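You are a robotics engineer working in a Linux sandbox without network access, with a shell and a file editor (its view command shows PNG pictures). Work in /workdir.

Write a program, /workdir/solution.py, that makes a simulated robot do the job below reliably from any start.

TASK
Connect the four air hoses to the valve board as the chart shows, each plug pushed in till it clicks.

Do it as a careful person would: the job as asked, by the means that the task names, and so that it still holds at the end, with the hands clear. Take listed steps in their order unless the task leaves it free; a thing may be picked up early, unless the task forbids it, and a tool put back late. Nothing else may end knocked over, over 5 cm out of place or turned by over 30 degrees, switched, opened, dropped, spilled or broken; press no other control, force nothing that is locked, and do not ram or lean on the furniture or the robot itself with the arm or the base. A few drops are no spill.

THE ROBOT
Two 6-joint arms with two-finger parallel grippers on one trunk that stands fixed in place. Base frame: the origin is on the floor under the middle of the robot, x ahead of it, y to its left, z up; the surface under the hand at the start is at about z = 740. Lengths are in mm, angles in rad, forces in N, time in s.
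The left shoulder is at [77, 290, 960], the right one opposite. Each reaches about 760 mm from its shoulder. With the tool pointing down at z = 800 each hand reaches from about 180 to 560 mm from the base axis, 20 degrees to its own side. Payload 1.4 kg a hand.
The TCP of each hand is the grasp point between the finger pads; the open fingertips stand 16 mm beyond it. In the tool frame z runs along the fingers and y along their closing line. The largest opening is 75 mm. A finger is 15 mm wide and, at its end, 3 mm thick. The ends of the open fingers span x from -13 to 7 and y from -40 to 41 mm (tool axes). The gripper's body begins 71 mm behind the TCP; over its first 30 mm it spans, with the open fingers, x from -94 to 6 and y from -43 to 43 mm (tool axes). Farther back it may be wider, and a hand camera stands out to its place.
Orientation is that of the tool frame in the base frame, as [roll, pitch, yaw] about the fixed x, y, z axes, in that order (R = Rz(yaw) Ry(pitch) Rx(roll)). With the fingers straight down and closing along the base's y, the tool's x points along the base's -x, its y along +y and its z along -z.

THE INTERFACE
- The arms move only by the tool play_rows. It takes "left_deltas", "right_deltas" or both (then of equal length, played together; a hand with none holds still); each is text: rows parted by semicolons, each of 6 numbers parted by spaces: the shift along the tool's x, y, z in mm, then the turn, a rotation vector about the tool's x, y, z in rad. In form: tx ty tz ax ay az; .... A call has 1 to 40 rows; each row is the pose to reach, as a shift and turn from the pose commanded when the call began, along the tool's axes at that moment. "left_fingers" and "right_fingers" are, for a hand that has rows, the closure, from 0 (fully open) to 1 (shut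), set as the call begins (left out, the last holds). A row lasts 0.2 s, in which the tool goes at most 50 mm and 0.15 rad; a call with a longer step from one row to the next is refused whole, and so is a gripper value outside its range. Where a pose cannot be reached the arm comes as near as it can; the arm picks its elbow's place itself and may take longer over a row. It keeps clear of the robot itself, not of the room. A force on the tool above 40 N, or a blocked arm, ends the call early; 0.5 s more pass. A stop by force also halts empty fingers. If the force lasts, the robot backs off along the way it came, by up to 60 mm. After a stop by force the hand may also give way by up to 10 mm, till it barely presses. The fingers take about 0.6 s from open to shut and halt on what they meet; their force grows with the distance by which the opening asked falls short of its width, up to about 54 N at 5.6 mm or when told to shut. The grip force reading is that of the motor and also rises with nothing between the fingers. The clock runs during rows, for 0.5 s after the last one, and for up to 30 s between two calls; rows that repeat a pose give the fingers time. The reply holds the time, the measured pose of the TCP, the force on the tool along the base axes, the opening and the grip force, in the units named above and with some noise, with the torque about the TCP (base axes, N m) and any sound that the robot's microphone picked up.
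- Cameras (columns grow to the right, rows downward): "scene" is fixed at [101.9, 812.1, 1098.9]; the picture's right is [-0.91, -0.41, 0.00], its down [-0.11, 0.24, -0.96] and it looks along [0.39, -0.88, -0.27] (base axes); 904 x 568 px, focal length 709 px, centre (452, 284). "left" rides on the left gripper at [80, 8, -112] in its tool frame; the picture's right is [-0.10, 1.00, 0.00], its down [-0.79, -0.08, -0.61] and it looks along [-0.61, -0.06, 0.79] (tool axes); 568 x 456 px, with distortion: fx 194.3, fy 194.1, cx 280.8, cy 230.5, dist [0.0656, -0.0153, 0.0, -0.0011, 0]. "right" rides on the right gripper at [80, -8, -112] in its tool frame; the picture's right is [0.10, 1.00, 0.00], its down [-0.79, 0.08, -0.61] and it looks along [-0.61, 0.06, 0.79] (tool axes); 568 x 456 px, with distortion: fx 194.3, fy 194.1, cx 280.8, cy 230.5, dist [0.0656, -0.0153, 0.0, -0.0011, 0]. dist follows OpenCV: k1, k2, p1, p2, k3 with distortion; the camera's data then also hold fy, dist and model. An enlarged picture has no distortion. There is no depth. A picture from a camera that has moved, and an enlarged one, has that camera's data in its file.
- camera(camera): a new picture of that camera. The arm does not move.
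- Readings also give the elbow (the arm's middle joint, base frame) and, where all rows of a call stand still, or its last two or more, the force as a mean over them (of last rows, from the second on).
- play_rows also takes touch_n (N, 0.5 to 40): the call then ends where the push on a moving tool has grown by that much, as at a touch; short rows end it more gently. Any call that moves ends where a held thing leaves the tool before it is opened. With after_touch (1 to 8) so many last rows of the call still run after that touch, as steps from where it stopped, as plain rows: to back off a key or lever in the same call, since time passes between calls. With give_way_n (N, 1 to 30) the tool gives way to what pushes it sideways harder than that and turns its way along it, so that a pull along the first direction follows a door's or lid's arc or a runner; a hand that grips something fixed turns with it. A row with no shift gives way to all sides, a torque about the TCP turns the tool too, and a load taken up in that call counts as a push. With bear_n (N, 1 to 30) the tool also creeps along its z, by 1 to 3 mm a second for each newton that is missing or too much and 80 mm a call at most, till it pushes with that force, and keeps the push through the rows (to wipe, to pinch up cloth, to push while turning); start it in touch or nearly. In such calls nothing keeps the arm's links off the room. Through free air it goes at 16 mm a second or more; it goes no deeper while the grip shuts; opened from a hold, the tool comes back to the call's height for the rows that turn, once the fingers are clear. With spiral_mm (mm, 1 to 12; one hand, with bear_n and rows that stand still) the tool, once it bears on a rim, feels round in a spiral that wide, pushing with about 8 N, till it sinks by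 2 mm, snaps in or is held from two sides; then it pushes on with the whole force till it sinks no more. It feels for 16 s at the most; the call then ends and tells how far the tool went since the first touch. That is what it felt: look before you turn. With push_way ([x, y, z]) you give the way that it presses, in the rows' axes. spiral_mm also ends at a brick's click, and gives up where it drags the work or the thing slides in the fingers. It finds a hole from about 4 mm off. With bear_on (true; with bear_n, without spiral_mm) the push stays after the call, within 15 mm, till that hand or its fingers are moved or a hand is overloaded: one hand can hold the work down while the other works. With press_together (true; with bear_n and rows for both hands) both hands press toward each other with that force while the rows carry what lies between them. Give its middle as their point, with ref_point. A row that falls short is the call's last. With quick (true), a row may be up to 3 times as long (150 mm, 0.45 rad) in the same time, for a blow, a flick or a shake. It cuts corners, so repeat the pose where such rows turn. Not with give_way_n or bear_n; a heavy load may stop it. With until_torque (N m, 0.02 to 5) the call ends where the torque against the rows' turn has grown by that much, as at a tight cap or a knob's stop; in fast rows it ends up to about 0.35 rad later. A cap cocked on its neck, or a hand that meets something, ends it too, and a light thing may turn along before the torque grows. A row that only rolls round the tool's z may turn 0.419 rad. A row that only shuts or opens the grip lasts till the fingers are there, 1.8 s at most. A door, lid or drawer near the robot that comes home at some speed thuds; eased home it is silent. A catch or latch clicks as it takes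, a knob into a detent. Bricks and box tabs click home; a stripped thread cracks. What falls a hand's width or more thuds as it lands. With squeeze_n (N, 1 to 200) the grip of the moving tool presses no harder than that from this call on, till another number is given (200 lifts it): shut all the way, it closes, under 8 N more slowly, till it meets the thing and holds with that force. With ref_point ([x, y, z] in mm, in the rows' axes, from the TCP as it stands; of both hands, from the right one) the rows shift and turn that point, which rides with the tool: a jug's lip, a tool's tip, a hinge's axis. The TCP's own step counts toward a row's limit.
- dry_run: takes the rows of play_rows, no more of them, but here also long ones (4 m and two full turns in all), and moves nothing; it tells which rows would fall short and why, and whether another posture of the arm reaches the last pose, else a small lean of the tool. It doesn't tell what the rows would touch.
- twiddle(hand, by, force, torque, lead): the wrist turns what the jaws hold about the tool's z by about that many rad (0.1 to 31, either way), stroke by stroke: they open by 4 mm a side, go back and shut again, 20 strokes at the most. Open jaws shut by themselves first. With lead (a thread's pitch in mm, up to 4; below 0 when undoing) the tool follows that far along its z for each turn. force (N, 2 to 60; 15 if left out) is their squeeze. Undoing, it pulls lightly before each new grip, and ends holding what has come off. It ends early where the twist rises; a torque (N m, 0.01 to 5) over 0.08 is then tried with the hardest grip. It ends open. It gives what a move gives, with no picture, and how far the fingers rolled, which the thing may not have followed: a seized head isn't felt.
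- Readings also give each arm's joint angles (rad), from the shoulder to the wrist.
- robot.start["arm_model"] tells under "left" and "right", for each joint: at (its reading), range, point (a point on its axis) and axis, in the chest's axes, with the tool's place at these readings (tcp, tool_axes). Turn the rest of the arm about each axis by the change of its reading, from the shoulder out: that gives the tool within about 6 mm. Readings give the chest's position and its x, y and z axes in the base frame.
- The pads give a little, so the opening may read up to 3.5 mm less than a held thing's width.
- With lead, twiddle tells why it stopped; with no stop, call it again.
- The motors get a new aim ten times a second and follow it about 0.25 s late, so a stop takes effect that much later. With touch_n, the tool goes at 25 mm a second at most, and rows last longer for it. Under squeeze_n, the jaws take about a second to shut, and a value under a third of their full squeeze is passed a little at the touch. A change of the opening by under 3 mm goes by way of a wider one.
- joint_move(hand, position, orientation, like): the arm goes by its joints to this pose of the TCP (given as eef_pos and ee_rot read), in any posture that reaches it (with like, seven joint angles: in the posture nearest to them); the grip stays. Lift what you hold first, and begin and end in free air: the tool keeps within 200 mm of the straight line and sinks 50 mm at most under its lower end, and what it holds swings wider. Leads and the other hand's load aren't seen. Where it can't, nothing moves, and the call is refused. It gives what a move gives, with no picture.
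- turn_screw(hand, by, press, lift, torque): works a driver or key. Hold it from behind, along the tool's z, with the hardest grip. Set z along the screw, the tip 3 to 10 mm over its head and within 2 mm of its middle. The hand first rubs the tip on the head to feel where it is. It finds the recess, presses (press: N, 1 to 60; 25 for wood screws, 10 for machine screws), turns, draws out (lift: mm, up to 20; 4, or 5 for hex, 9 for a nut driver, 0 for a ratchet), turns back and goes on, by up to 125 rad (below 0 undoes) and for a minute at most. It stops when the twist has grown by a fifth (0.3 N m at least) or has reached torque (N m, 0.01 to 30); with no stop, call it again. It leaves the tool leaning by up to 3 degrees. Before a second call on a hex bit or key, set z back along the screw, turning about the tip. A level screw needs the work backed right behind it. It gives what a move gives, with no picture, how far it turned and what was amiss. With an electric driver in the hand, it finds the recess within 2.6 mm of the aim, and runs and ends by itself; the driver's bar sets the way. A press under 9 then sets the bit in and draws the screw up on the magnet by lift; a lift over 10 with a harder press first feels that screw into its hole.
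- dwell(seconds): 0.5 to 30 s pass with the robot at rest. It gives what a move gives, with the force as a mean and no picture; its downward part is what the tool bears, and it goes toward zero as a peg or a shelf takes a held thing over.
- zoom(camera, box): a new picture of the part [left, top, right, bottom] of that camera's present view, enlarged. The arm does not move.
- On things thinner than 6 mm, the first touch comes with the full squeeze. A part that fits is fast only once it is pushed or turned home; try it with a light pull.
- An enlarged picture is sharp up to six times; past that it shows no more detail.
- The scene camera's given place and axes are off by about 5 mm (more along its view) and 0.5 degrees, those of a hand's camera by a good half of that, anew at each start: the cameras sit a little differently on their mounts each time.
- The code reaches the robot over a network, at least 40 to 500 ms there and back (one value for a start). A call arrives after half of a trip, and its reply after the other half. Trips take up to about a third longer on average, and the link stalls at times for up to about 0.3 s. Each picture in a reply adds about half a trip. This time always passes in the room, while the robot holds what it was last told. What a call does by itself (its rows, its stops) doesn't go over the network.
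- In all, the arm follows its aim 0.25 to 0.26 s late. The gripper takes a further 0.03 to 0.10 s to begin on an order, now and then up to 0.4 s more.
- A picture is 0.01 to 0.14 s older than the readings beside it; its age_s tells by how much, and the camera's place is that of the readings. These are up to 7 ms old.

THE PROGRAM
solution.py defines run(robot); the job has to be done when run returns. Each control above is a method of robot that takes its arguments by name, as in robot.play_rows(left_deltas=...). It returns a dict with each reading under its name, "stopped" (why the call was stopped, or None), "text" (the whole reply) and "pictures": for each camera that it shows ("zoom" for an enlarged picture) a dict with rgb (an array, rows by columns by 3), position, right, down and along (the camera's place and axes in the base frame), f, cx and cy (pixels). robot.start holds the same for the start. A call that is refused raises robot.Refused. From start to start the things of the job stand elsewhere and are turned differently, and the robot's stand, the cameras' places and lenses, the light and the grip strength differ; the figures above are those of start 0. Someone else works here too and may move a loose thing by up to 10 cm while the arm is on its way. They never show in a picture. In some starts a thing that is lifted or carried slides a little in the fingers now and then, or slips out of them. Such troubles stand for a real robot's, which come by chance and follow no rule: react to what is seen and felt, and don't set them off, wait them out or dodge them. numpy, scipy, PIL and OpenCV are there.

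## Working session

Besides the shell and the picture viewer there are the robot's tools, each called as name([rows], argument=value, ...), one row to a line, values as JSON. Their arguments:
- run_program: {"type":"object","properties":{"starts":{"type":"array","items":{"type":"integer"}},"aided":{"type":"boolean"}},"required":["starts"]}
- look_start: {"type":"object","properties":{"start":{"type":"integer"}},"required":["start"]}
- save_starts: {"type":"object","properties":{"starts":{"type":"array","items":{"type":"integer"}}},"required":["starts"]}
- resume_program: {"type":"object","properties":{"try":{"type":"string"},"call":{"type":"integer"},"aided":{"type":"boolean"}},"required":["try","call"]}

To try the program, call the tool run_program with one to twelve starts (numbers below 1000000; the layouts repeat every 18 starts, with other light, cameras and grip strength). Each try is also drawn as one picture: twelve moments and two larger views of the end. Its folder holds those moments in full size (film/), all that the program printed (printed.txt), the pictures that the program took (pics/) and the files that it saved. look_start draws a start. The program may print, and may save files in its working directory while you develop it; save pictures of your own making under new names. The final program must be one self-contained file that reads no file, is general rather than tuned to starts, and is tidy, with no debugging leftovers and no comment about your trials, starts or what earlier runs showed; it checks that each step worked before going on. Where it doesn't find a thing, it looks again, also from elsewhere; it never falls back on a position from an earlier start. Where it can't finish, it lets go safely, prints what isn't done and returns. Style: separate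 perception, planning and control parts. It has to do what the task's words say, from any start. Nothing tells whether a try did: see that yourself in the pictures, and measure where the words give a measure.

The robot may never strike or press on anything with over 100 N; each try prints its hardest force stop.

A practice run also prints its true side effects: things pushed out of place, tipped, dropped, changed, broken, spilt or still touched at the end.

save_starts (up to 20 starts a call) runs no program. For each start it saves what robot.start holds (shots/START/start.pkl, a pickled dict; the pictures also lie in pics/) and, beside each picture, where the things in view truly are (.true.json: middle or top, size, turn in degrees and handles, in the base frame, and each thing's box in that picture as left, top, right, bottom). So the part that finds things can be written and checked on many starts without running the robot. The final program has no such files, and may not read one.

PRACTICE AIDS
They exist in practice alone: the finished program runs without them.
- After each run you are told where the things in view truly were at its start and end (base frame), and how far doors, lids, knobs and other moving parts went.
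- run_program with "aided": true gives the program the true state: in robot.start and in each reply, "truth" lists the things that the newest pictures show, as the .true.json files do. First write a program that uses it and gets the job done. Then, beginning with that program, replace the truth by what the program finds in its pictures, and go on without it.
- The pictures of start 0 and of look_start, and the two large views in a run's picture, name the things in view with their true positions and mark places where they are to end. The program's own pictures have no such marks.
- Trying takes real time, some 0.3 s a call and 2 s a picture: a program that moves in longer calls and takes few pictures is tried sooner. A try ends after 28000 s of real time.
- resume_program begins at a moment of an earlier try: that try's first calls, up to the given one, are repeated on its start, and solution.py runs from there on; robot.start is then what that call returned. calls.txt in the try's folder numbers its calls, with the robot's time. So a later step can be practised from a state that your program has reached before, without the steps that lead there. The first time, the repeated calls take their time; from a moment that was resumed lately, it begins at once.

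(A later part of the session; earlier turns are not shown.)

run_program(starts=[59,78,45,46,48,49,51,53], aided=true)

```text
start 59: the program ran to its end; ended at 924 s after 450 calls; force stops 0; side effects: none; picture: runs/026_start59/film.png
truly, at the start (base frame, mm): blue air hose middle [389.0, 16.0, 744.0]; blue hose plug middle [392.0, 196.0, 747.0], turned -75.0 degrees; blue hose plug middle [387.0, -165.0, 747.0], turned 74.0 degrees; red air hose middle [295.0, -52.0, 743.0]; red hose plug middle [295.0, 128.0, 747.0], turned 92.0 degrees; red hose plug middle [295.0, -233.0, 747.0], turned 73.0 degrees; yellow air hose middle [388.0, 91.0, 743.0]; yellow hose plug middle [430.0, 267.0, 747.0], turned 85.0 degrees; yellow hose plug middle [349.0, -86.0, 747.0], turned 72.0 degrees; green air hose middle [428.0, -54.0, 743.0]; green hose plug middle [443.0, 125.0, 747.0], turned 72.0 degrees; green hose plug middle [430.0, -234.0, 747.0], turned 98.0 degrees; blue handle middle [311.0, -345.0, 757.0], turned 84.0 degrees; yellow handle middle [347.0, -345.0, 757.0], turned 84.0 degrees; black handle middle [383.0, -345.0, 757.0], turned 84.0 degrees; handle board middle [383.0, -345.0, 745.0], turned -90.0 degrees
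truly, at the end (base frame, mm): blue air hose middle [370.0, 105.0, 765.0]; blue hose plug middle [466.0, 144.0, 786.0], turned -34.0 degrees; blue hose plug middle [466.0, 75.0, 786.0], turned -118.0 degrees; red air hose middle [377.0, 107.0, 771.0]; red hose plug middle [467.0, 196.0, 786.0], turned -131.0 degrees; red hose plug middle [467.0, 25.0, 786.0], turned 96.0 degrees; yellow air hose middle [380.0, -120.0, 772.0]; yellow hose plug middle [466.0, -196.0, 786.0], turned 54.0 degrees; yellow hose plug middle [466.0, -25.0, 786.0], turned -129.0 degrees; green air hose middle [370.0, -115.0, 763.0]; green hose plug middle [466.0, -75.0, 786.0], turned 87.0 degrees; green hose plug middle [466.0, -144.0, 786.0], turned -170.0 degrees; blue handle middle [311.0, -345.0, 757.0], turned 84.0 degrees; yellow handle middle [347.0, -345.0, 757.0], turned 84.0 degrees; black handle middle [383.0, -345.0, 757.0], turned 84.0 degrees; handle board middle [383.0, -345.0, 745.0], turned -90.0 degrees
truly, parts that move: air supply valve turns from 0 (shut) to 90 (open) degrees: 90 at the start, 90 to 90 on the way, 90 at the end; pressure knob turns from 0 (shut) to 180 (open) degrees: 90 at the start, 90 to 90 on the way, 90 at the end
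Chart: C1 red, C2 blue, 1A blue, 1B red, 2A yellow, 2B green, L1 green, L2 yellow
The green hose has clicked into L1.
The green hose has clicked into 2B.
The red hose has been moved to make the job easier.
The blue hose has been moved to make the job easier.
The blue hose has been moved to make the job easier.
The blue hose has clicked into 1A.
The blue hose has clicked into C2.
The yellow hose has been moved to make the job easier.
The yellow hose has clicked into 2A.
The yellow hose has clicked into L2.
The red hose has been moved to make the job easier.
The red hose has clicked into 1B.
The red hose has clicked into C1.
All four hoses are connected.

start 78: the program ran to its end; ended at 4709 s after 1998 calls; force stops 1, the hardest at 40 N; side effects: none; picture: runs/026_start78/film.png
truly, at the start (base frame, mm): blue air hose middle [406.0, -97.0, 749.0]; blue hose plug middle [276.0, 4.0, 747.0], turned -8.0 degrees; blue hose plug middle [463.0, -261.0, 747.0], turned 122.0 degrees; red air hose middle [378.0, 110.0, 743.0]; red hose plug middle [353.0, 288.0, 747.0], turned 104.0 degrees; red hose plug middle [400.0, -70.0, 747.0], turned 145.0 degrees; yellow air hose middle [339.0, -18.0, 743.0]; yellow hose plug middle [320.0, 162.0, 747.0], turned 86.0 degrees; yellow hose plug middle [358.0, -197.0, 747.0], turned 85.0 degrees; green air hose middle [441.0, -15.0, 744.0]; green hose plug middle [440.0, 165.0, 747.0], turned 17.0 degrees; green hose plug middle [440.0, -196.0, 748.0], turned -179.0 degrees; blue handle middle [311.0, -345.0, 757.0], turned 84.0 degrees; yellow handle middle [347.0, -345.0, 757.0], turned 84.0 degrees; black handle middle [383.0, -345.0, 757.0], turned 84.0 degrees; red handle middle [419.0, -345.0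, 757.0], turned 84.0 degrees
truly, at the end (base frame, mm): blue air hose middle [384.0, 70.0, 765.0]; blue hose plug middle [464.0, 144.0, 786.0], turned -59.0 degrees; blue hose plug middle [466.0, 25.0, 786.0], turned 90.0 degrees; red air hose middle [379.0, 102.0, 767.0]; red hose plug middle [466.0, 196.0, 786.0], turned 85.0 degrees; red hose plug middle [455.0, 59.0, 753.0], turned 29.0 degrees; yellow air hose middle [407.0, -136.0, 766.0]; yellow hose plug middle [466.0, -196.0, 786.0], turned -31.0 degrees; yellow hose plug middle [466.0, -25.0, 786.0], turned 90.0 degrees; green air hose middle [392.0, -60.0, 779.0]; green hose plug middle [463.0, -144.0, 786.0], turned 86.0 degrees; green hose plug middle [466.0, -75.0, 786.0], turned -174.0 degrees; blue handle middle [311.0, -345.0, 757.0], turned 84.0 degrees; yellow handle middle [347.0, -345.0, 757.0], turned 84.0 degrees; black handle middle [383.0, -345.0, 757.0], turned 84.0 degrees; handle board middle [383.0, -345.0, 745.0], turned -90.0 degrees
truly, parts that move: air supply valve turns from 0 (shut) to 90 (open) degrees: 90 at the start, 90 to 90 on the way, 90 at the end; pressure knob turns from 0 (shut) to 180 (open) degrees: 90 at the start, 90 to 90 on the way, 90 at the end
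Chart: C1 red, C2 blue, 1A blue, 1B red, 2A yellow, 2B green, L1 green, L2 yellow
The blue hose has been moved to make the job easier.
The blue hose has been moved to make the job easier.
The yellow hose has been moved to make the job easier.
The green hose has clicked into 2B.
The green hose has clicked into L1.
The blue hose has been moved to make the job easier.
The blue hose has been moved to make the job easier.
The blue hose has been moved to make the job easier.
The blue hose has clicked into C2.
The blue hose has clicked into 1A.
The red hose has clicked into C1.
Setback: the red plug doesn't click into 1B.
The red hose has been moved to make the job easier.
The red hose has been moved to make the job easier.
Setback: the red plug doesn't click into 1B.
Setback: the red plug's way to 1B is barred.
The red hose has been moved to make the job easier.
Setback: the red plug doesn't click into 1B.
Setback: the red plug's way to 1B is barred.
Setback: the red plug's way to 1B is barred.
The blue hose has been moved to make the job easier.
The red hose has been moved to make the job easier.
Setback: the red plug's way to 1B is barred.
The red hose has been moved to make the job easier.
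Setback: the red plug's way to 1B is barred.
Setback: the red plug doesn't click into 1B.
Setback: the red plug's way to 1B is barred.
Setback: the red plug's way to 1B is barred.
Setback: the red plug's way to 1B is barred.
The yellow hose has clicked into 2A.
The yellow hose has clicked into L2.
Setback: the blue hose slipped out.
The blue hose has been moved to make the job easier.
Setback: the red plug's way to 1B is barred.
Setback: the red plug's way to 1B is barred.
Setback: the red plug's way to 1B is barred.
The red hose has been moved to make the job easier.
The blue hose has been moved to make the job easier.
Setback: the red plug's way to 1B is barred.
Setback: the red hose doesn't lie where it did.
Setback: the red hose doesn't lie where it did.
Setback: the red hose doesn't lie where it did.
Setback: the red hose doesn't lie where it did.
Not done: no plug has clicked into 1A, 1B

start 45: the program ran to its end; ended at 991 s after 471 calls; force stops 0; side effects: none; picture: runs/026_start45/film.png
truly, at the start (base frame, mm): blue air hose middle [379.0, -83.0, 743.0]; blue hose plug middle [405.0, 95.0, 747.0], turned 73.0 degrees; blue hose plug middle [353.0, -262.0, 747.0], turned 71.0 degrees; red air hose middle [298.0, -76.0, 743.0]; red hose plug middle [306.0, 104.0, 747.0], turned 89.0 degrees; red hose plug middle [290.0, -257.0, 747.0], turned 71.0 degrees; yellow air hose middle [387.0, 114.0, 743.0]; yellow hose plug middle [421.0, 291.0, 747.0], turned 69.0 degrees; yellow hose plug middle [352.0, -64.0, 747.0], turned 68.0 degrees; green air hose middle [431.0, -21.0, 743.0]; green hose plug middle [429.0, 159.0, 747.0], turned 76.0 degrees; green hose plug middle [432.0, -202.0, 747.0], turned 89.0 degrees; blue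 handle middle [311.0, -345.0, 757.0], turned 84.0 degrees; yellow handle middle [347.0, -345.0, 757.0], turned 84.0 degrees; black handle middle [383.0, -345.0, 757.0], turned 84.0 degrees; handle board middle [383.0, -345.0, 745.0], turned -90.0 degrees
truly, at the end (base frame, mm): blue air hose middle [371.0, 101.0, 764.0]; blue hose plug middle [466.0, 144.0, 786.0], turned -88.0 degrees; blue hose plug middle [466.0, 75.0, 786.0], turned 112.0 degrees; red air hose middle [377.0, 106.0, 771.0]; red hose plug middle [466.0, 196.0, 786.0], turned -90.0 degrees; red hose plug middle [466.0, 25.0, 786.0], turned 166.0 degrees; yellow air hose middle [380.0, -120.0, 772.0]; yellow hose plug middle [466.0, -196.0, 786.0], turned -55.0 degrees; yellow hose plug middle [466.0, -25.0, 786.0], turned 126.0 degrees; green air hose middle [370.0, -114.0, 763.0]; green hose plug middle [466.0, -75.0, 786.0], turned -64.0 degrees; green hose plug middle [466.0, -144.0, 786.0], turned 91.0 degrees; blue handle middle [311.0, -345.0, 757.0], turned 84.0 degrees; yellow handle middle [347.0, -345.0, 757.0], turned 84.0 degrees; black handle middle [383.0, -345.0, 757.0], turned 84.0 degrees; handle board middle [383.0, -345.0, 745.0], turned -90.0 degrees
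truly, parts that move: air supply valve turns from 0 (shut) to 90 (open) degrees: 90 at the start, 90 to 90 on the way, 90 at the end; pressure knob turns from 0 (shut) to 180 (open) degrees: 90 at the start, 90 to 90 on the way, 90 at the end
Chart: C1 red, C2 blue, 1A blue, 1B red, 2A yellow, 2B green, L1 green, L2 yellow
The green hose has clicked into L1.
The green hose has clicked into 2B.
The red hose has been moved to make the job easier.
The blue hose has been moved to make the job easier.
The blue hose has been moved to make the job easier.
The blue hose has clicked into 1A.
Setback: the blue hose slipped out.
The blue hose has clicked into C2.
The yellow hose has been moved to make the job easier.
The yellow hose has clicked into 2A.
The yellow hose has clicked into L2.
The red hose has been moved to make the job easier.
The red hose has clicked into 1B.
The red hose has clicked into C1.
All four hoses are connected.

start 46: the program ran to its end; ended at 930 s after 473 calls; force stops 0; side effects: none; picture: runs/026_start46/film.png
truly, at the start (base frame, mm): blue air hose middle [394.0, -49.0, 743.0]; blue hose plug middle [412.0, 130.0, 747.0], turned 60.0 degrees; blue hose plug middle [402.0, -229.0, 747.0], turned 85.0 degrees; red air hose middle [330.0, -54.0, 743.0]; red hose plug middle [314.0, 126.0, 747.0], turned 96.0 degrees; red hose plug middle [346.0, -234.0, 747.0], turned 78.0 degrees; yellow air hose middle [357.0, 82.0, 743.0]; yellow hose plug middle [382.0, 261.0, 747.0], turned 84.0 degrees; yellow hose plug middle [338.0, -98.0, 747.0], turned 89.0 degrees; green air hose middle [439.0, 86.0, 743.0]; green hose plug middle [451.0, 266.0, 747.0], turned 71.0 degrees; green hose plug middle [426.0, -94.0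, 747.0], turned 84.0 degrees; blue handle middle [311.0, -345.0, 757.0], turned 84.0 degrees; yellow handle middle [347.0, -345.0, 757.0], turned 84.0 degrees; black handle middle [383.0, -345.0, 757.0], turned 84.0 degrees; handle board middle [383.0, -345.0, 745.0], turned -90.0 degrees
truly, at the end (base frame, mm): blue air hose middle [371.0, 106.0, 764.0]; blue hose plug middle [467.0, 144.0, 786.0], turned 89.0 degrees; blue hose plug middle [466.0, 75.0, 786.0], turned 144.0 degrees; red air hose middle [377.0, 106.0, 770.0]; red hose plug middle [467.0, 196.0, 786.0], turned 1.0 degrees; red hose plug middle [466.0, 25.0, 786.0], turned 141.0 degrees; yellow air hose middle [388.0, -127.0, 766.0]; yellow hose plug middle [466.0, -196.0, 786.0], turned -85.0 degrees; yellow hose plug middle [466.0, -25.0, 786.0], turned 81.0 degrees; green air hose middle [376.0, -117.0, 768.0]; green hose plug middle [466.0, -144.0, 786.0], turned -85.0 degrees; green hose plug middle [466.0, -75.0, 786.0], turned 129.0 degrees; blue handle middle [311.0, -345.0, 757.0], turned 84.0 degrees; yellow handle middle [347.0, -345.0, 757.0], turned 84.0 degrees; black handle middle [383.0, -345.0, 757.0], turned 84.0 degrees; handle board middle [383.0, -345.0, 745.0], turned -90.0 degrees
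truly, parts that move: air supply valve turns from 0 (shut) to 90 (open) degrees: 90 at the start, 90 to 90 on the way, 90 at the end; pressure knob turns from 0 (shut) to 180 (open) degrees: 90 at the start, 90 to 90 on the way, 90 at the end
Chart: C1 red, C2 blue, 1A blue, 1B red, 2A yellow, 2B green, L1 green, L2 yellow
The green hose has clicked into 2B.
The green hose has clicked into L1.
The blue hose has been moved to make the job easier.
The blue hose has clicked into 1A.
The blue hose has clicked into C2.
The yellow hose has been moved to make the job easier.
The red hose has been moved to make the job easier.
The red hose has been moved to make the job easier.
The yellow hose has clicked into 2A.
The yellow hose has clicked into L2.
The red hose has been moved to make the job easier.
The red hose has clicked into 1B.
The red hose has clicked into C1.
All four hoses are connected.

start 48: the program ran to its end; ended at 1133 s after 549 calls; force stops 0; side effects: none; picture: runs/026_start48/film.png
truly, at the start (base frame, mm): blue air hose middle [404.0, -3.0, 743.0]; blue hose plug middle [407.0, 177.0, 747.0], turned 80.0 degrees; blue hose plug middle [401.0, -184.0, 747.0], turned 78.0 degrees; red air hose middle [292.0, 86.0, 743.0]; red hose plug middle [281.0, 266.0, 747.0], turned 95.0 degrees; red hose plug middle [303.0, -94.0, 747.0], turned 77.0 degrees; yellow air hose middle [365.0, 79.0, 743.0]; yellow hose plug middle [386.0, 259.0, 747.0], turned 74.0 degrees; yellow hose plug middle [344.0, -100.0, 747.0], turned 72.0 degrees; green air hose middle [436.0, 89.0, 743.0]; green hose plug middle [445.0, 270.0, 747.0], turned 73.0 degrees; green hose plug middle [426.0, -91.0, 747.0], turned 85.0 degrees; blue handle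 middle [311.0, -295.0, 757.0], turned 84.0 degrees; yellow handle middle [347.0, -295.0, 757.0], turned 84.0 degrees; black handle middle [383.0, -295.0, 757.0], turned 84.0 degrees; red handle middle [419.0, -295.0, 757.0], turned 84.0 degrees
truly, at the end (base frame, mm): blue air hose middle [371.0, 156.0, 764.0]; blue hose plug middle [466.0, 194.0, 786.0], turned -68.0 degrees; blue hose plug middle [466.0, 125.0, 786.0], turned -96.0 degrees; red air hose middle [376.0, 156.0, 771.0]; red hose plug middle [467.0, 246.0, 786.0], turned -73.0 degrees; red hose plug middle [466.0, 75.0, 786.0], turned 143.0 degrees; yellow air hose middle [379.0, -70.0, 773.0]; yellow hose plug middle [466.0, -146.0, 786.0], turned 89.0 degrees; yellow hose plug middle [466.0, 25.0, 786.0], turned 156.0 degrees; green air hose middle [373.0, -44.0, 764.0]; green hose plug middle [466.0, -25.0, 786.0], turned -89.0 degrees; green hose plug middle [466.0, -94.0, 786.0], turned -94.0 degrees; blue handle middle [311.0, -295.0, 757.0], turned 84.0 degrees; yellow handle middle [347.0, -295.0, 757.0], turned 84.0 degrees; black handle middle [383.0, -295.0, 757.0], turned 84.0 degrees; handle board middle [383.0, -295.0, 745.0], turned -90.0 degrees
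truly, parts that move: air supply valve turns from 0 (shut) to 90 (open) degrees: 90 at the start, 90 to 90 on the way, 90 at the end
Chart: C1 red, C2 blue, 1A blue, 1B red, 2A yellow, 2B green, L1 green, L2 yellow
The green hose has clicked into L1.
The red hose has been moved to make the job easier.
The yellow hose has been moved to make the job easier.
The blue hose has been moved to make the job easier.
The yellow hose has been moved to make the job easier.
The blue hose has been moved to make the job easier.
The blue hose has been moved to make the job easier.
The green hose has clicked into 2B.
The blue hose has been moved to make the job easier.
The blue hose has clicked into 1A.
The blue hose has clicked into C2.
The yellow hose has been moved to make the job easier.
The yellow hose has clicked into 2A.
The yellow hose has clicked into L2.
The red hose has been moved to make the job easier.
The red hose has clicked into 1B.
The red hose has clicked into C1.
All four hoses are connected.

start 49: the program ran to its end; ended at 897 s after 420 calls; force stops 0; side effects: none; picture: runs/026_start49/film.png
truly, at the start (base frame, mm): blue air hose middle [382.0, 83.0, 743.0]; blue hose plug middle [362.0, 262.0, 747.0], turned 88.0 degrees; blue hose plug middle [402.0, -97.0, 747.0], turned 86.0 degrees; red air hose middle [299.0, -24.0, 743.0]; red hose plug middle [289.0, 157.0, 747.0], turned 95.0 degrees; red hose plug middle [310.0, -204.0, 747.0], turned 76.0 degrees; yellow air hose middle [309.0, 77.0, 743.0]; yellow hose plug middle [293.0, 256.0, 747.0], turned 85.0 degrees; yellow hose plug middle [325.0, -103.0, 747.0], turned 84.0 degrees; green air hose middle [432.0, -14.0, 743.0]; green hose plug middle [430.0, 166.0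, 747.0], turned 76.0 degrees; green hose plug middle [434.0, -195.0, 747.0], turned 89.0 degrees; blue handle middle [311.0, -345.0, 757.0], turned 84.0 degrees; yellow handle middle [347.0, -345.0, 757.0], turned 84.0 degrees; black handle middle [383.0, -345.0, 757.0], turned 84.0 degrees; red handle middle [419.0, -345.0, 757.0], turned 84.0 degrees
truly, at the end (base frame, mm): blue air hose middle [371.0, 105.0, 764.0]; blue hose plug middle [466.0, 144.0, 786.0], turned -39.0 degrees; blue hose plug middle [467.0, 75.0, 786.0], turned -114.0 degrees; red air hose middle [377.0, 106.0, 769.0]; red hose plug middle [466.0, 196.0, 786.0], turned 64.0 degrees; red hose plug middle [466.0, 25.0, 786.0], turned -180.0 degrees; yellow air hose middle [383.0, -126.0, 774.0]; yellow hose plug middle [466.0, -196.0, 786.0], turned -88.0 degrees; yellow hose plug middle [466.0, -25.0, 786.0], turned 88.0 degrees; green air hose middle [371.0, -115.0, 763.0]; green hose plug middle [466.0, -75.0, 786.0], turned -103.0 degrees; green hose plug middle [466.0, -144.0, 786.0], turned 91.0 degrees; blue handle middle [311.0, -345.0, 757.0], turned 84.0 degrees; yellow handle middle [347.0, -345.0, 757.0], turned 84.0 degrees; black handle middle [383.0, -345.0, 757.0], turned 84.0 degrees; handle board middle [383.0, -345.0, 745.0], turned -90.0 degrees
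truly, parts that move: air supply valve turns from 0 (shut) to 90 (open) degrees: 90 at the start, 90 to 90 on the way, 90 at the end
Chart: C1 red, C2 blue, 1A blue, 1B red, 2A yellow, 2B green, L1 green, L2 yellow
The green hose has clicked into L1.
The green hose has clicked into 2B.
The blue hose has been moved to make the job easier.
The red hose has been moved to make the job easier.
The blue hose has clicked into 1A.
The blue hose has clicked into C2.
The yellow hose has been moved to make the job easier.
The yellow hose has clicked into 2A.
The yellow hose has clicked into L2.
The red hose has been moved to make the job easier.
The red hose has clicked into 1B.
The red hose has clicked into C1.
All four hoses are connected.

start 51: the program ran to its end; ended at 1481 s after 684 calls; force stops 1, the hardest at 40 N; side effects: none; picture: runs/026_start51/film.png
truly, at the start (base frame, mm): blue air hose middle [397.0, -55.0, 745.0]; blue hose plug middle [379.0, 122.0, 747.0], turned 126.0 degrees; blue hose plug middle [409.0, -233.0, 747.0], turned 144.0 degrees; red air hose middle [303.0, -13.0, 743.0]; red hose plug middle [302.0, 167.0, 747.0], turned 92.0 degrees; red hose plug middle [305.0, -194.0, 747.0], turned 74.0 degrees; yellow air hose middle [355.0, 48.0, 743.0]; yellow hose plug middle [346.0, 229.0, 747.0], turned 83.0 degrees; yellow hose plug middle [365.0, -132.0, 747.0], turned 82.0 degrees; green air hose middle [402.0, 46.0, 744.0]; green hose plug middle [390.0, 224.0, 747.0], turned 148.0 degrees; green hose plug middle [406.0, -133.0, 747.0], turned 90.0 degrees; blue handle middle [311.0, -345.0, 757.0], turned 84.0 degrees; yellow handle middle [347.0, -345.0, 757.0], turned 84.0 degrees; black handle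 middle [383.0, -345.0, 757.0], turned 84.0 degrees; handle board middle [383.0, -345.0, 745.0], turned -90.0 degrees
truly, at the end (base frame, mm): blue air hose middle [386.0, 85.0, 774.0]; blue hose plug middle [466.0, 144.0, 786.0], turned 74.0 degrees; blue hose plug middle [466.0, 75.0, 786.0], turned -129.0 degrees; red air hose middle [377.0, 105.0, 769.0]; red hose plug middle [466.0, 196.0, 786.0], turned -88.0 degrees; red hose plug middle [466.0, 25.0, 786.0], turned -150.0 degrees; yellow air hose middle [402.0, -135.0, 765.0]; yellow hose plug middle [466.0, -196.0, 786.0], turned -88.0 degrees; yellow hose plug middle [465.0, -25.0, 786.0], turned 75.0 degrees; green air hose middle [443.0, -50.0, 795.0]; green hose plug middle [466.0, -75.0, 786.0], turned 85.0 degrees; green hose plug middle [465.0, -144.0, 786.0], turned -91.0 degrees; blue handle middle [311.0, -345.0, 757.0], turned 84.0 degrees; yellow handle middle [347.0, -345.0, 757.0], turned 84.0 degrees; black handle middle [383.0, -345.0, 757.0], turned 84.0 degrees; handle board middle [383.0, -345.0, 745.0], turned -90.0 degrees
truly, parts that move: air supply valve turns from 0 (shut) to 90 (open) degrees: 90 at the start, 90 to 90 on the way, 90 at the end
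Chart: C1 red, C2 blue, 1A blue, 1B red, 2A yellow, 2B green, L1 green, L2 yellow
The blue hose has been moved to make the job easier.
The blue hose has been moved to make the job easier.
The yellow hose has been moved to make the job easier.
The blue hose has been moved to make the job easier.
The green hose has clicked into 2B.
Setback: the fingers have no proper hold on the green hose.
The green hose has clicked into L1.
The red hose has been moved to make the job easier.
The blue hose has been moved to make the job easier.
The blue hose has clicked into C2.
The yellow hose has been moved to make the job easier.
The blue hose has clicked into 1A.
The green hose has clicked into 2B.
The yellow hose has been moved to make the job easier.
The yellow hose has clicked into 2A.
The yellow hose has clicked into L2.
The red hose has been moved to make the job easier.
The red hose has clicked into 1B.
The red hose has clicked into C1.
All four hoses are connected.

start 53: the program ran to its end; ended at 1136 s after 472 calls; force stops 0; side effects: none; picture: runs/026_start53/film.png
truly, at the start (base frame, mm): blue air hose middle [389.0, -23.0, 743.0]; blue hose plug middle [403.0, 157.0, 747.0], turned 80.0 degrees; blue hose plug middle [374.0, -204.0, 747.0], turned 82.0 degrees; red air hose middle [316.0, 149.0, 743.0]; red hose plug middle [318.0, 329.0, 747.0], turned 91.0 degrees; red hose plug middle [314.0, -32.0, 747.0], turned 72.0 degrees; yellow air hose middle [380.0, 81.0, 743.0]; yellow hose plug middle [397.0, 261.0, 747.0], turned 82.0 degrees; yellow hose plug middle [361.0, -99.0, 747.0], turned 76.0 degrees; green air hose middle [429.0, 55.0, 743.0]; green hose plug middle [433.0, 236.0, 747.0], turned 75.0 degrees; green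 hose plug middle [425.0, -125.0, 747.0], turned 87.0 degrees; blue handle middle [311.0, -295.0, 757.0], turned 84.0 degrees; yellow handle middle [347.0, -295.0, 757.0], turned 84.0 degrees; black handle middle [383.0, -295.0, 757.0], turned 84.0 degrees; handle board middle [383.0, -295.0, 745.0], turned -90.0 degrees
truly, at the end (base frame, mm): blue air hose middle [370.0, 156.0, 766.0]; blue hose plug middle [467.0, 194.0, 786.0], turned -90.0 degrees; blue hose plug middle [466.0, 125.0, 786.0], turned -93.0 degrees; red air hose middle [377.0, 157.0, 771.0]; red hose plug middle [467.0, 246.0, 786.0], turned -71.0 degrees; red hose plug middle [466.0, 75.0, 786.0], turned 157.0 degrees; yellow air hose middle [378.0, -68.0, 771.0]; yellow hose plug middle [466.0, -146.0, 786.0], turned -87.0 degrees; yellow hose plug middle [466.0, 25.0, 786.0], turned 125.0 degrees; green air hose middle [370.0, -65.0, 764.0]; green hose plug middle [466.0, -25.0, 786.0], turned -82.0 degrees; green hose plug middle [466.0, -94.0, 786.0], turned -105.0 degrees; blue handle middle [311.0, -295.0, 757.0], turned 84.0 degrees; yellow handle middle [347.0, -295.0, 757.0], turned 84.0 degrees; black handle middle [383.0, -295.0, 757.0], turned 84.0 degrees; handle board middle [383.0, -295.0, 745.0], turned -90.0 degrees
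truly, parts that move: air supply valve turns from 0 (shut) to 90 (open) degrees: 90 at the start, 90 to 90 on the way, 90 at the end
Chart: C1 red, C2 blue, 1A blue, 1B red, 2A yellow, 2B green, L1 green, L2 yellow
The green hose has clicked into L1.
The green hose has clicked into 2B.
The yellow hose has been moved to make the job easier.
The blue hose has been moved to make the job easier.
The blue hose has been moved to make the job easier.
The blue hose has been moved to make the job easier.
The blue hose has clicked into 1A.
The blue hose has clicked into C2.
The yellow hose has been moved to make the job easier.
The yellow hose has clicked into 2A.
Setback: the way to the yellow hose is barred.
The yellow hose has clicked into L2.
The red hose has been moved to make the job easier.
The red hose has clicked into 1B.
The red hose has clicked into C1.
All four hoses are connected.
```

```bash
cd /workdir/dev; ls; wc -l *.py | tail -50; ls ../runs | tail -12
```

```text
a_head.py
b_view.py
base.py
build.sh
c_board.py
ctl0.py
d2_sense.py
d_plug.py
dbg.py
e1.py
e2.py
e3.py
e_arm.py
ed.py
fit1.py
fit2.py
g_plan.py
geo1.py
geo2.py
geo3.py
geo4.py
glyph.py
h_arm.py
i_ins.py
i_job.py
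lay.py
ld.py
mont.py
p1.py
p2.py
p3.py
p4.py
p5.py
p6.py
p7.py
p8.py
p9.py
pc.py
pr.py
r2.py
r3.py
r4.py
r5.py
r6.py
r7.py
reach.py
rec.py
show.py
st.py
t_ba.py
t_board.py
t_cal.py
t_plug.py
tr.py
v1.py
v10.py
v11.py
v12.py
v13.py
v14.py
v15.py
v16.py
v17.py
v2.py
v3.py
v4.py
v5.py
v6.py
v7.py
v8.py
v9.py
x1.py
x2.py
x3.py
x4.py
x5.py
z_dbg.py
z_res.py
    11 p2.py
    57 p3.py
     9 p4.py
    11 p5.py
    22 p6.py
    16 p7.py
    15 p8.py
     7 p9.py
    23 pc.py
    18 pr.py
    17 r2.py
    20 r3.py
    13 r4.py
    10 r5.py
    18 r6.py
    14 r7.py
    23 reach.py
    17 rec.py
    11 show.py
    20 st.py
    67 t_ba.py
    28 t_board.py
    32 t_cal.py
    21 t_plug.py
    14 tr.py
    13 v1.py
    59 v10.py
    40 v11.py
     8 v12.py
    11 v13.py
    16 v14.py
    14 v15.py
     7 v16.py
    12 v17.py
    11 v2.py
    18 v3.py
     8 v4.py
    33 v5.py
    15 v6.py
    65 v7.py
    17 v8.py
    26 v9.py
    21 x1.py
    35 x2.py
    29 x3.py
    22 x4.py
    21 x5.py
    55 z_dbg.py
    23 z_res.py
  3493 total
025_start47
025_start50
025_start57
025_start60
026_start45
026_start46
026_start48
026_start49
026_start51
026_start53
026_start59
026_start78
```

```bash
cd /workdir/dev; cat i_ins.py
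```

```text
# ======================================================================================================
# Control: a plug into its port
# ======================================================================================================
HELD_SPREAD = (15.0, 3.0, 10.0, 0.55, 0.5, 0.06)
# The pin is rubbed down and up over the face to find the mouth: between these heights, and along one line after the
# other.  The lines are given towards the arm's own side, to which the arm yields when it pushes.
TOUCH_HEIGHT, SWEEP_ENDS, SWEEP_STEP = 4.5, (-7.5, 8.0), 0.67
SWEEP_LINES, RUB_DRIFT = (1.7, 1.7, 3.5, 3.5, -0.1, -0.1), -1.6
RUB_FORCE, RUB_SWAY, ENTRY_FORCE, PUSH_FORCES = 4.0, 0.065, 13.0, (24.0, 28.0, 32.0, 32.0)
ENTERED_DEPTH, LATCH_TRAVEL = 2.6, 3.5


def upright_tool(plug, held):
    """The tool's pose that puts the held plug on the axis of `plug`, with the fingers closing level."""
    side = plug.R.T @ (plug @ held.inverse()).R[:, 1]
    return plug @ Pose(np.zeros(3), turn([-np.arctan(side[2] / side[1]), 0, 0])) @ held.inverse()


class Insertion:
    """Lines a held plug up by sight, finds the port's mouth by touch and pushes the plug home.

    `held` is the plug's pose in the tool's frame, and `offset` is where sight and touch have found the mouth to
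    be, from where the calibration has it.
    """

    def __init__(self, arm, port, colour, held):
        self.arm, self.port, self.colour = arm, port, colour
        self.held = held
        self.offset, self.clicks = np.zeros(3), arm.link.clicks

    @property
    def pin(self):
        return self.held(PIN_TIP)

    @property
    def tip(self):
        """The pin's tip, from the middle of the mouth."""
        return self.arm.tool(self.pin) - port_point(self.port) - self.offset

    @property
    def clicked(self):
        return self.arm.link.clicks > self.clicks

    def tool_at(self, depth, across=0.0, height=0.0):
        return upright_tool(plug_at_port(self.port, depth).moved(self.offset + [0, across, height]), self.held)

    def finger_room(self):
        return clearance(self.tool_at(SEATED_DEPTH)(hand_points(2 * HEX_CORNER)), fixtures(()))

    def check(self, moved):
        require(self.arm.holds(Plug), f"the {self.colour} plug slipped out")
        require(moved, f"the {self.colour} plug's way to {PORT_NAMES[self.port]} is barred")

    def look(self):
        """See how the plug sits in the fingers and where the mouth is."""
        sight = self.arm.sight(self.arm.tool(self.held([20, 0, 3])), 5.0)
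        in_hand = replace(sight, view=sight.view.seen_from(self.arm.model.seat()))
        plug = search_plug(in_hand, self.colour, self.held, HELD_SPREAD)
        DBG('held', plug, self.held)
        require(plug.quality > SURE_QUALITY, f"the {self.colour} plug sits badly in the fingers")
        mouth = locate_port(sight.view, self.port)
        DBG('mouth', mouth if mouth is None else mouth - port_point(self.port))
        if mouth is not None and np.linalg.norm(mouth - port_point(self.port)) < 5.5:
            self.offset[1:] = (mouth - port_point(self.port))[1:]
        moved = np.linalg.norm(plug.pose(PIN_TIP) - self.pin)
        self.held = plug.pose
        return moved

    def line_up(self, height):
        """Bring the pin's tip to rest on the face, `height` above the mouth, and take the face's depth from that."""
        across = (SWEEP_LINES[0] - RUB_DRIFT / 2) * self.arm.side
        for _ in range(3):
            pose = self.tool_at(-13, 0, 3)
            self.check(self.arm.move(pose, step=7.0) and self.arm.steady(pose, self.pin, 3.0))
            if self.look() < 9:
                break
        pose = self.tool_at(-6, across, height)
        self.check(self.arm.move(pose, step=5.0) and self.arm.steady(pose, self.pin, 2.5))
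        DBG('tip', self, 'steady')
        for _ in range(3):
            self.check(self.arm.rub([self.tool_at(2, across, height)] * 4, self.pin, RUB_FORCE, 0.0))
            DBG('tip', self, 'touch')
            depth = self.tip[0]
            self.offset[0] += depth
            if depth < 6:
                break
        DBG('room', self.finger_room(), self.offset)
        require(self.finger_room() > -5, f"the {self.colour} plug has slid too far into the fingers")

    def shove(self, force, lean=0.0):
        """Push along the plug for a moment, and ease off again."""
        _, across, height = self.tip
        pose = self.tool_at(4 + 0.4 * force, across, height)
        pivot = Pose(pose(self.held.p), np.eye(3))
        pose = pivot @ Pose(np.zeros(3), turn([0, -lean, 0])) @ pivot.inverse() @ pose
        pushed = self.arm.press(pose, self.pin, [force, force, force, 3.0, 3.0])
        DBG('tip', self, f'shove {force}')
        return pushed

    def seek(self):
        """Rub the pin over the face till it sinks into the mouth; True if it did."""
        height, drift = TOUCH_HEIGHT, RUB_DRIFT * self.arm.side
        for line, end in zip(np.multiply(SWEEP_LINES, self.arm.side), itertools.cycle(SWEEP_ENDS)):
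            heights = np.linspace(height, end, int(abs(end - height) / SWEEP_STEP) + 1)
            poses = [self.tool_at(1, line - drift, height) for height in heights]
            self.check(self.arm.rub(poses, self.pin, RUB_FORCE, RUB_SWAY))
            DBG('tip', self, f'rub {line:.1f} {drift:.1f}')
            height, drift = end, np.clip(drift + 0.7 * (self.tip[1] - line), -7, 7)
            self.shove(ENTRY_FORCE)
            if self.clicked or self.tip[0] > ENTERED_DEPTH:
                return True
            self.check(True)
        return False

    def push_home(self):
        """Push, harder each time, till the plug clicks; and once more if it hasn't been felt to go all the way."""
        home = min(self.tip[0] + LATCH_TRAVEL, SEATED_DEPTH - 1.5)
        for count, force in enumerate(PUSH_FORCES):
            if not self.clicked and self.arm.holds(Plug):
                self.shove(force, 0.07 * min(count, 2) * (self.finger_room() < 1.5))
        if self.clicked and self.tip[0] < home and self.arm.holds(Plug):
            self.shove(PUSH_FORCES[0])

    def run(self):
        for attempt in range(4):
            moved = self.arm.move(self.tool_at(-26, 0, 3), step=10.0)
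            if attempt and self.arm.holds(Plug) and self.tip[0] > SEATED_DEPTH - 6:
                return  # it doesn't come out again, so it has latched
            self.check(moved)
            self.line_up(TOUCH_HEIGHT + 2 * (attempt % 2))
            if self.seek():
                self.push_home()
            if self.clicked:
                return
        raise Setback(f"the {self.colour} plug doesn't click into {PORT_NAMES[self.port]}")
```

```bash
cd /workdir/dev; cat i_job.py
```

```text
# ======================================================================================================
# Control: the job
# ======================================================================================================
# Poses for the left hand (the right one mirrors them): x, y, z of the TCP, heading and lean in degrees.
PARKED = (-200, 390, 240, 0, 0)
BOARD_LOOKS = ((-135, 20, 190, 0, 25), (-135, 20, 190, 0, 45), (-145, 180, 160, -25, 35), (-135, -100, 160, 25, 35),
               (-75, 120, 120, 0, 35), (-75, -60, 120, 0, 35), (-125, -50, 130, 45, 35), (-175, 100, 250, 0, 0),
               (-125, 50, 130, -60, 35))
CHART_LOOKS = ((-125, 20, 290, 0, 52), (-125, 120, 290, 0, 52), (-125, 120, 230, 35, 45), (-125, -20, 230, -45, 45))
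TABLE_LOOKS = {"left": ((-190, 170, 240, 0, 0), (-110, 250, 200, 0, 0), (-200, 130, 170, 0, 5)),
               "right": ((-110, 170, 230, 0, 0), (-190, 250, 200, 0, 0), (-120, 130, 170, 0, -5))}
LIFTS = {Plug: 55.0, Stretch: 35.0}
MOST_STEPS = 45


def posed(arm, x, y, z, heading, lean):
    return tool_pose([x, y * arm.side, z], np.radians(heading) * arm.side, np.radians(lean))


class Job:
    def __init__(self, robot):
        self.link = Link(robot)
        self.arms = [Arm(self.link, hand) for hand in HANDS]
        self.planner = None

    def park(self, arm):
        """Take an arm out of the other one's way; False if it doesn't get there."""
        goal = posed(arm, *PARKED)
        for go in (arm.travel, arm.swing_to, arm.swing_to):
            if go(goal):
                break
        if not arm.aim_is_sure:
            arm.take_aim()
        return np.linalg.norm(arm.tool.p - goal.p) < 60

    # Getting one's bearings
    def calibrate(self, arm):
        """Look at the board from many postures to learn where the arm and its camera truly are."""
        for shift in (0, 40, -40):
            for x, y, *rest in BOARD_LOOKS:
                known = len(arm.model.sightings)
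                pose = posed(arm, x, y + shift, *rest) if known else posed(arm, x - 40, y + shift, 220, *rest[1:])
                if not arm.travel(pose, gap=0):
                    continue
                eye = arm.model.camera(arm.posture()).p
                ahead = eye[1] - 0.5 * eye[0] * np.tan(pose.heading)
                view, q = arm.look([-20, np.clip(ahead, -120, 120), 40], 1.7 if known else 1.4)
                fix = (track_board(view) if known > 3 else None) or find_board(view)
                if fix is not None:
                    arm.model.learn(q, fix)
                    if arm.tint is None:
                        arm.tint = table_tint(fix.view)
            if len(arm.model.sightings) >= 7:
                return
        raise Setback(f"the {arm.hand} hand's camera doesn't find the valve board")

    def find_chart(self, arm):
        for look in CHART_LOOKS:
            arm.travel(posed(arm, *look), gap=0)
            for y, zoom in ((0, 2.3), (70, 2.8), (-70, 2.8)):
                sight = arm.sight([190, y, 150], zoom)
                chart = read_chart(sight.view, sight.colours)
                if chart is not None:
                    return chart
        return None

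    def prepare(self):
        chart = None
        for arm in self.arms:
            self.park(arm)
        for arm in self.arms:
            self.calibrate(arm)
            chart = chart or self.find_chart(arm)
            self.park(arm)
        require(chart, "the chart can't be read")
        self.planner = Planner(self.arms, chart)
        print("Chart:", ", ".join(f"{name} {colour}" for name, colour in zip(PORT_NAMES, chart)))

    def survey(self, first_round=0):
        """Look at the table from above with both hands, and again from elsewhere while a plug is missing."""
        table = Table([])
        for look in range(first_round, first_round + 3):
            for arm in self.arms:
                arm.travel(posed(arm, *TABLE_LOOKS[arm.hand][look % 3]), gap=0)
            sights = [arm.sight([-115, y * arm.side, 0], 2.3) for arm in self.arms for y in (200, -130)]
            table.sights += sights
            table.stretches += find_stretches(sights, COLOURS, *TABLE_CORNERS)
            self.planner.seated -= empty_ports(table.sights)
            wanted = {colour: len(self.planner.open_ports(colour)) for colour in COLOURS}
            table.plugs = [plug for colour, count in wanted.items() if count
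                           for plug in find_plugs(table.sights, colour, self.planner.seated, count)]
            if len(table.plugs) == sum(wanted.values()):
                break
        return table

    # Handling a plug or a hose
    def look_closely(self, step, zoom):
        """The step's part as a close picture shows it, and that picture."""
        sight = step.arm.sight(step.part.pose.p, zoom)
        seen = find_again(sight, step.part)
        require(seen is not None, f"the {step.part.colour} hose doesn't lie where it did")
        return seen, sight

    def approach(self, step, table):
        """Go over the step's part and choose the grip anew; False if a close look shows it much harder to take."""
        expected = self.planner.best_grip(step.arm, step.part, step.grips, table)[1]
        gap = self.planner.looking_gap(step, HOVER, 48.0)
        require(step.arm.travel(step.tool(HOVER), gap=gap), f"the way to the {step.part.colour} hose is barred")
        seen, sight = self.look_closely(step, 3.2)
        table.add_close_look(sight, step.part, seen, [colour for colour in COLOURS if not self.planner.seated_ports(colour)])
        grip, cost = self.planner.best_grip(step.arm, seen, step.grips, table)
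        DBG('approach', seen, grip, cost, expected)
        require(np.isfinite(cost), f"the {seen.colour} hose can't be taken as it lies")
        step.part, step.grip = seen, grip
        return cost < expected + 5 or table.close_looks > 2

    def pick(self, step):
        """Take the step's part and lift it; returns its pose in the tool's frame."""
        arm, grip, colour = step.arm, step.grip, step.part.colour
        gap = self.planner.looking_gap(step, 26, grip.gap + 6)
        require(arm.move(step.tool(26), step=20.0, gap=gap), f"the way to the {colour} hose is barred")
        part = step.part = self.look_closely(step, 4.0)[0]
        DBG('pick', part, grip)
        sink = 3.5 + max(part.pose.p[2] - part.height - 1.5, 0)
        require(arm.steady(step.tool(18), FINGER_TIP, 2.5, grip.gap) and arm.move(step.tool(-sink), step=4.0),
                f"the fingers don't get down to the {colour} hose")
        DBG('down', arm, step.tool(0))
        arm.relax(0.45)
        arm.set_gap(0)
        DBG('shut', arm, step.tool(0))
        require(arm.holds(grip.kind), f"the fingers have no proper hold on the {colour} hose")
        held = Pose(arm.tool.inverse()(part.pose.p) * [1, 0, 1], grip.straightened().tool.R.T @ turn([-grip.roll, 0, 0]))
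        back = part.pose.levelled().R[:, 0] * (-12.0 if step.place is None else 0.0)
        lifted = arm.move(*(step.tool(height).moved(back) for height in (22, LIFTS[grip.kind])), step=12.0)
        require(lifted and arm.holds(grip.kind), f"the {colour} hose slipped out")
        return held

    def let_go(self, arm):
        """Open the fingers a little and draw them up and back, clear of what they held."""
        arm.bias = np.zeros(6)
        arm.relax()
        arm.set_gap(min(arm.reading("finger_gap") + 12, FULL_GAP))
        tool = arm.tool
        back = min(-45 - tool.p[0], 0)
        arm.move(tool.moved([0.3 * back, 0, 25]), tool.moved([back, 0, max(115 - tool.p[2], 25)]), step=15.0)

    def plug_in(self, step, held):
        arm, colour = step.arm, step.part.colour
        way = [upright_tool(plug, held) for plug in self.planner.way_to(step.port, (arm.tool @ held).levelled())]
        insertion = Insertion(arm, step.port, colour, held)
        insertion.check(arm.move(*way, step=22.0))
        insertion.run()
        self.planner.seated.add(step.port)
        print(f"The {colour} hose has clicked into {PORT_NAMES[step.port]}.")

    def lay_down(self, step, held):
        arm, colour = step.arm, step.part.colour
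        tool = upright_tool(step.place, held)
        self.planner.moves.append(colour)
        moved = arm.move(tool.moved([0, 0, 35]), step=20.0)
        require(arm.holds(step.grip.kind), f"the {colour} hose slipped out")
        require(moved, f"the {colour} hose's way is barred")
        arm.move(tool.moved([0, 0, 1]), step=5.0)
        print(f"The {colour} hose has been moved to make the job easier.")

    def put_back(self, step):
        """Bring whatever the fingers still hold back to where they took it."""
        arm, tool = step.arm, step.arm.tool
        if arm.holds_something and tool(FINGER_TIP)[2] > 12:
            clear = tool.moved([min(-60 - tool.p[0], 0), 0, 0])
            arm.move(clear, clear.moved([0, 0, max(75 - clear.p[2], 0)]), step.tool(45), step.tool(3), step=18.0)

    def take_step(self, step, table):
        """Carry a step out as far as it goes; False if it was given up before anything was touched."""
        other = self.arms[1 - self.arms.index(step.arm)]
        try:
            require(self.park(other), f"the {other.hand} arm doesn't get out of the way")
            if not self.approach(step, table):
                self.park(step.arm)
                return False
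            (self.plug_in if step.place is None else self.lay_down)(step, self.pick(step))
        except Setback as setback:
            print(f"Setback: {setback}.")
            self.planner.failures.append(step)
            self.put_back(step)
        self.let_go(step.arm)
        self.park(step.arm)
        return True

    def connect_all(self):
        table, idle = self.survey(), 0
        for _ in range(MOST_STEPS):
            step = self.planner.next_step(table)
            DBG('plan', table, step)
            idle = idle + 1 if step is None else 0
            if len(self.planner.seated) == len(PORT_Y) or idle == 3:
                return
            if step is None or self.take_step(step, table):
                table = self.survey(idle)

    def finish(self):
        for arm in self.arms:
            with contextlib.suppress(Setback):
                if arm.holds_something:
                    self.let_go(arm)
                self.park(arm)
        left = [name for port, name in enumerate(PORT_NAMES) if self.planner is None or port not in self.planner.seated]
        print("Not done: no plug has clicked into " + ", ".join(left) if left else "All four hoses are connected.")


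def run(robot):
    job = Job(robot)
    try:
        job.prepare()
        job.connect_all()
    except Exception as trouble:
        DBG('trace')
        print(f"Stopping: {trouble}.")
    job.finish()
```

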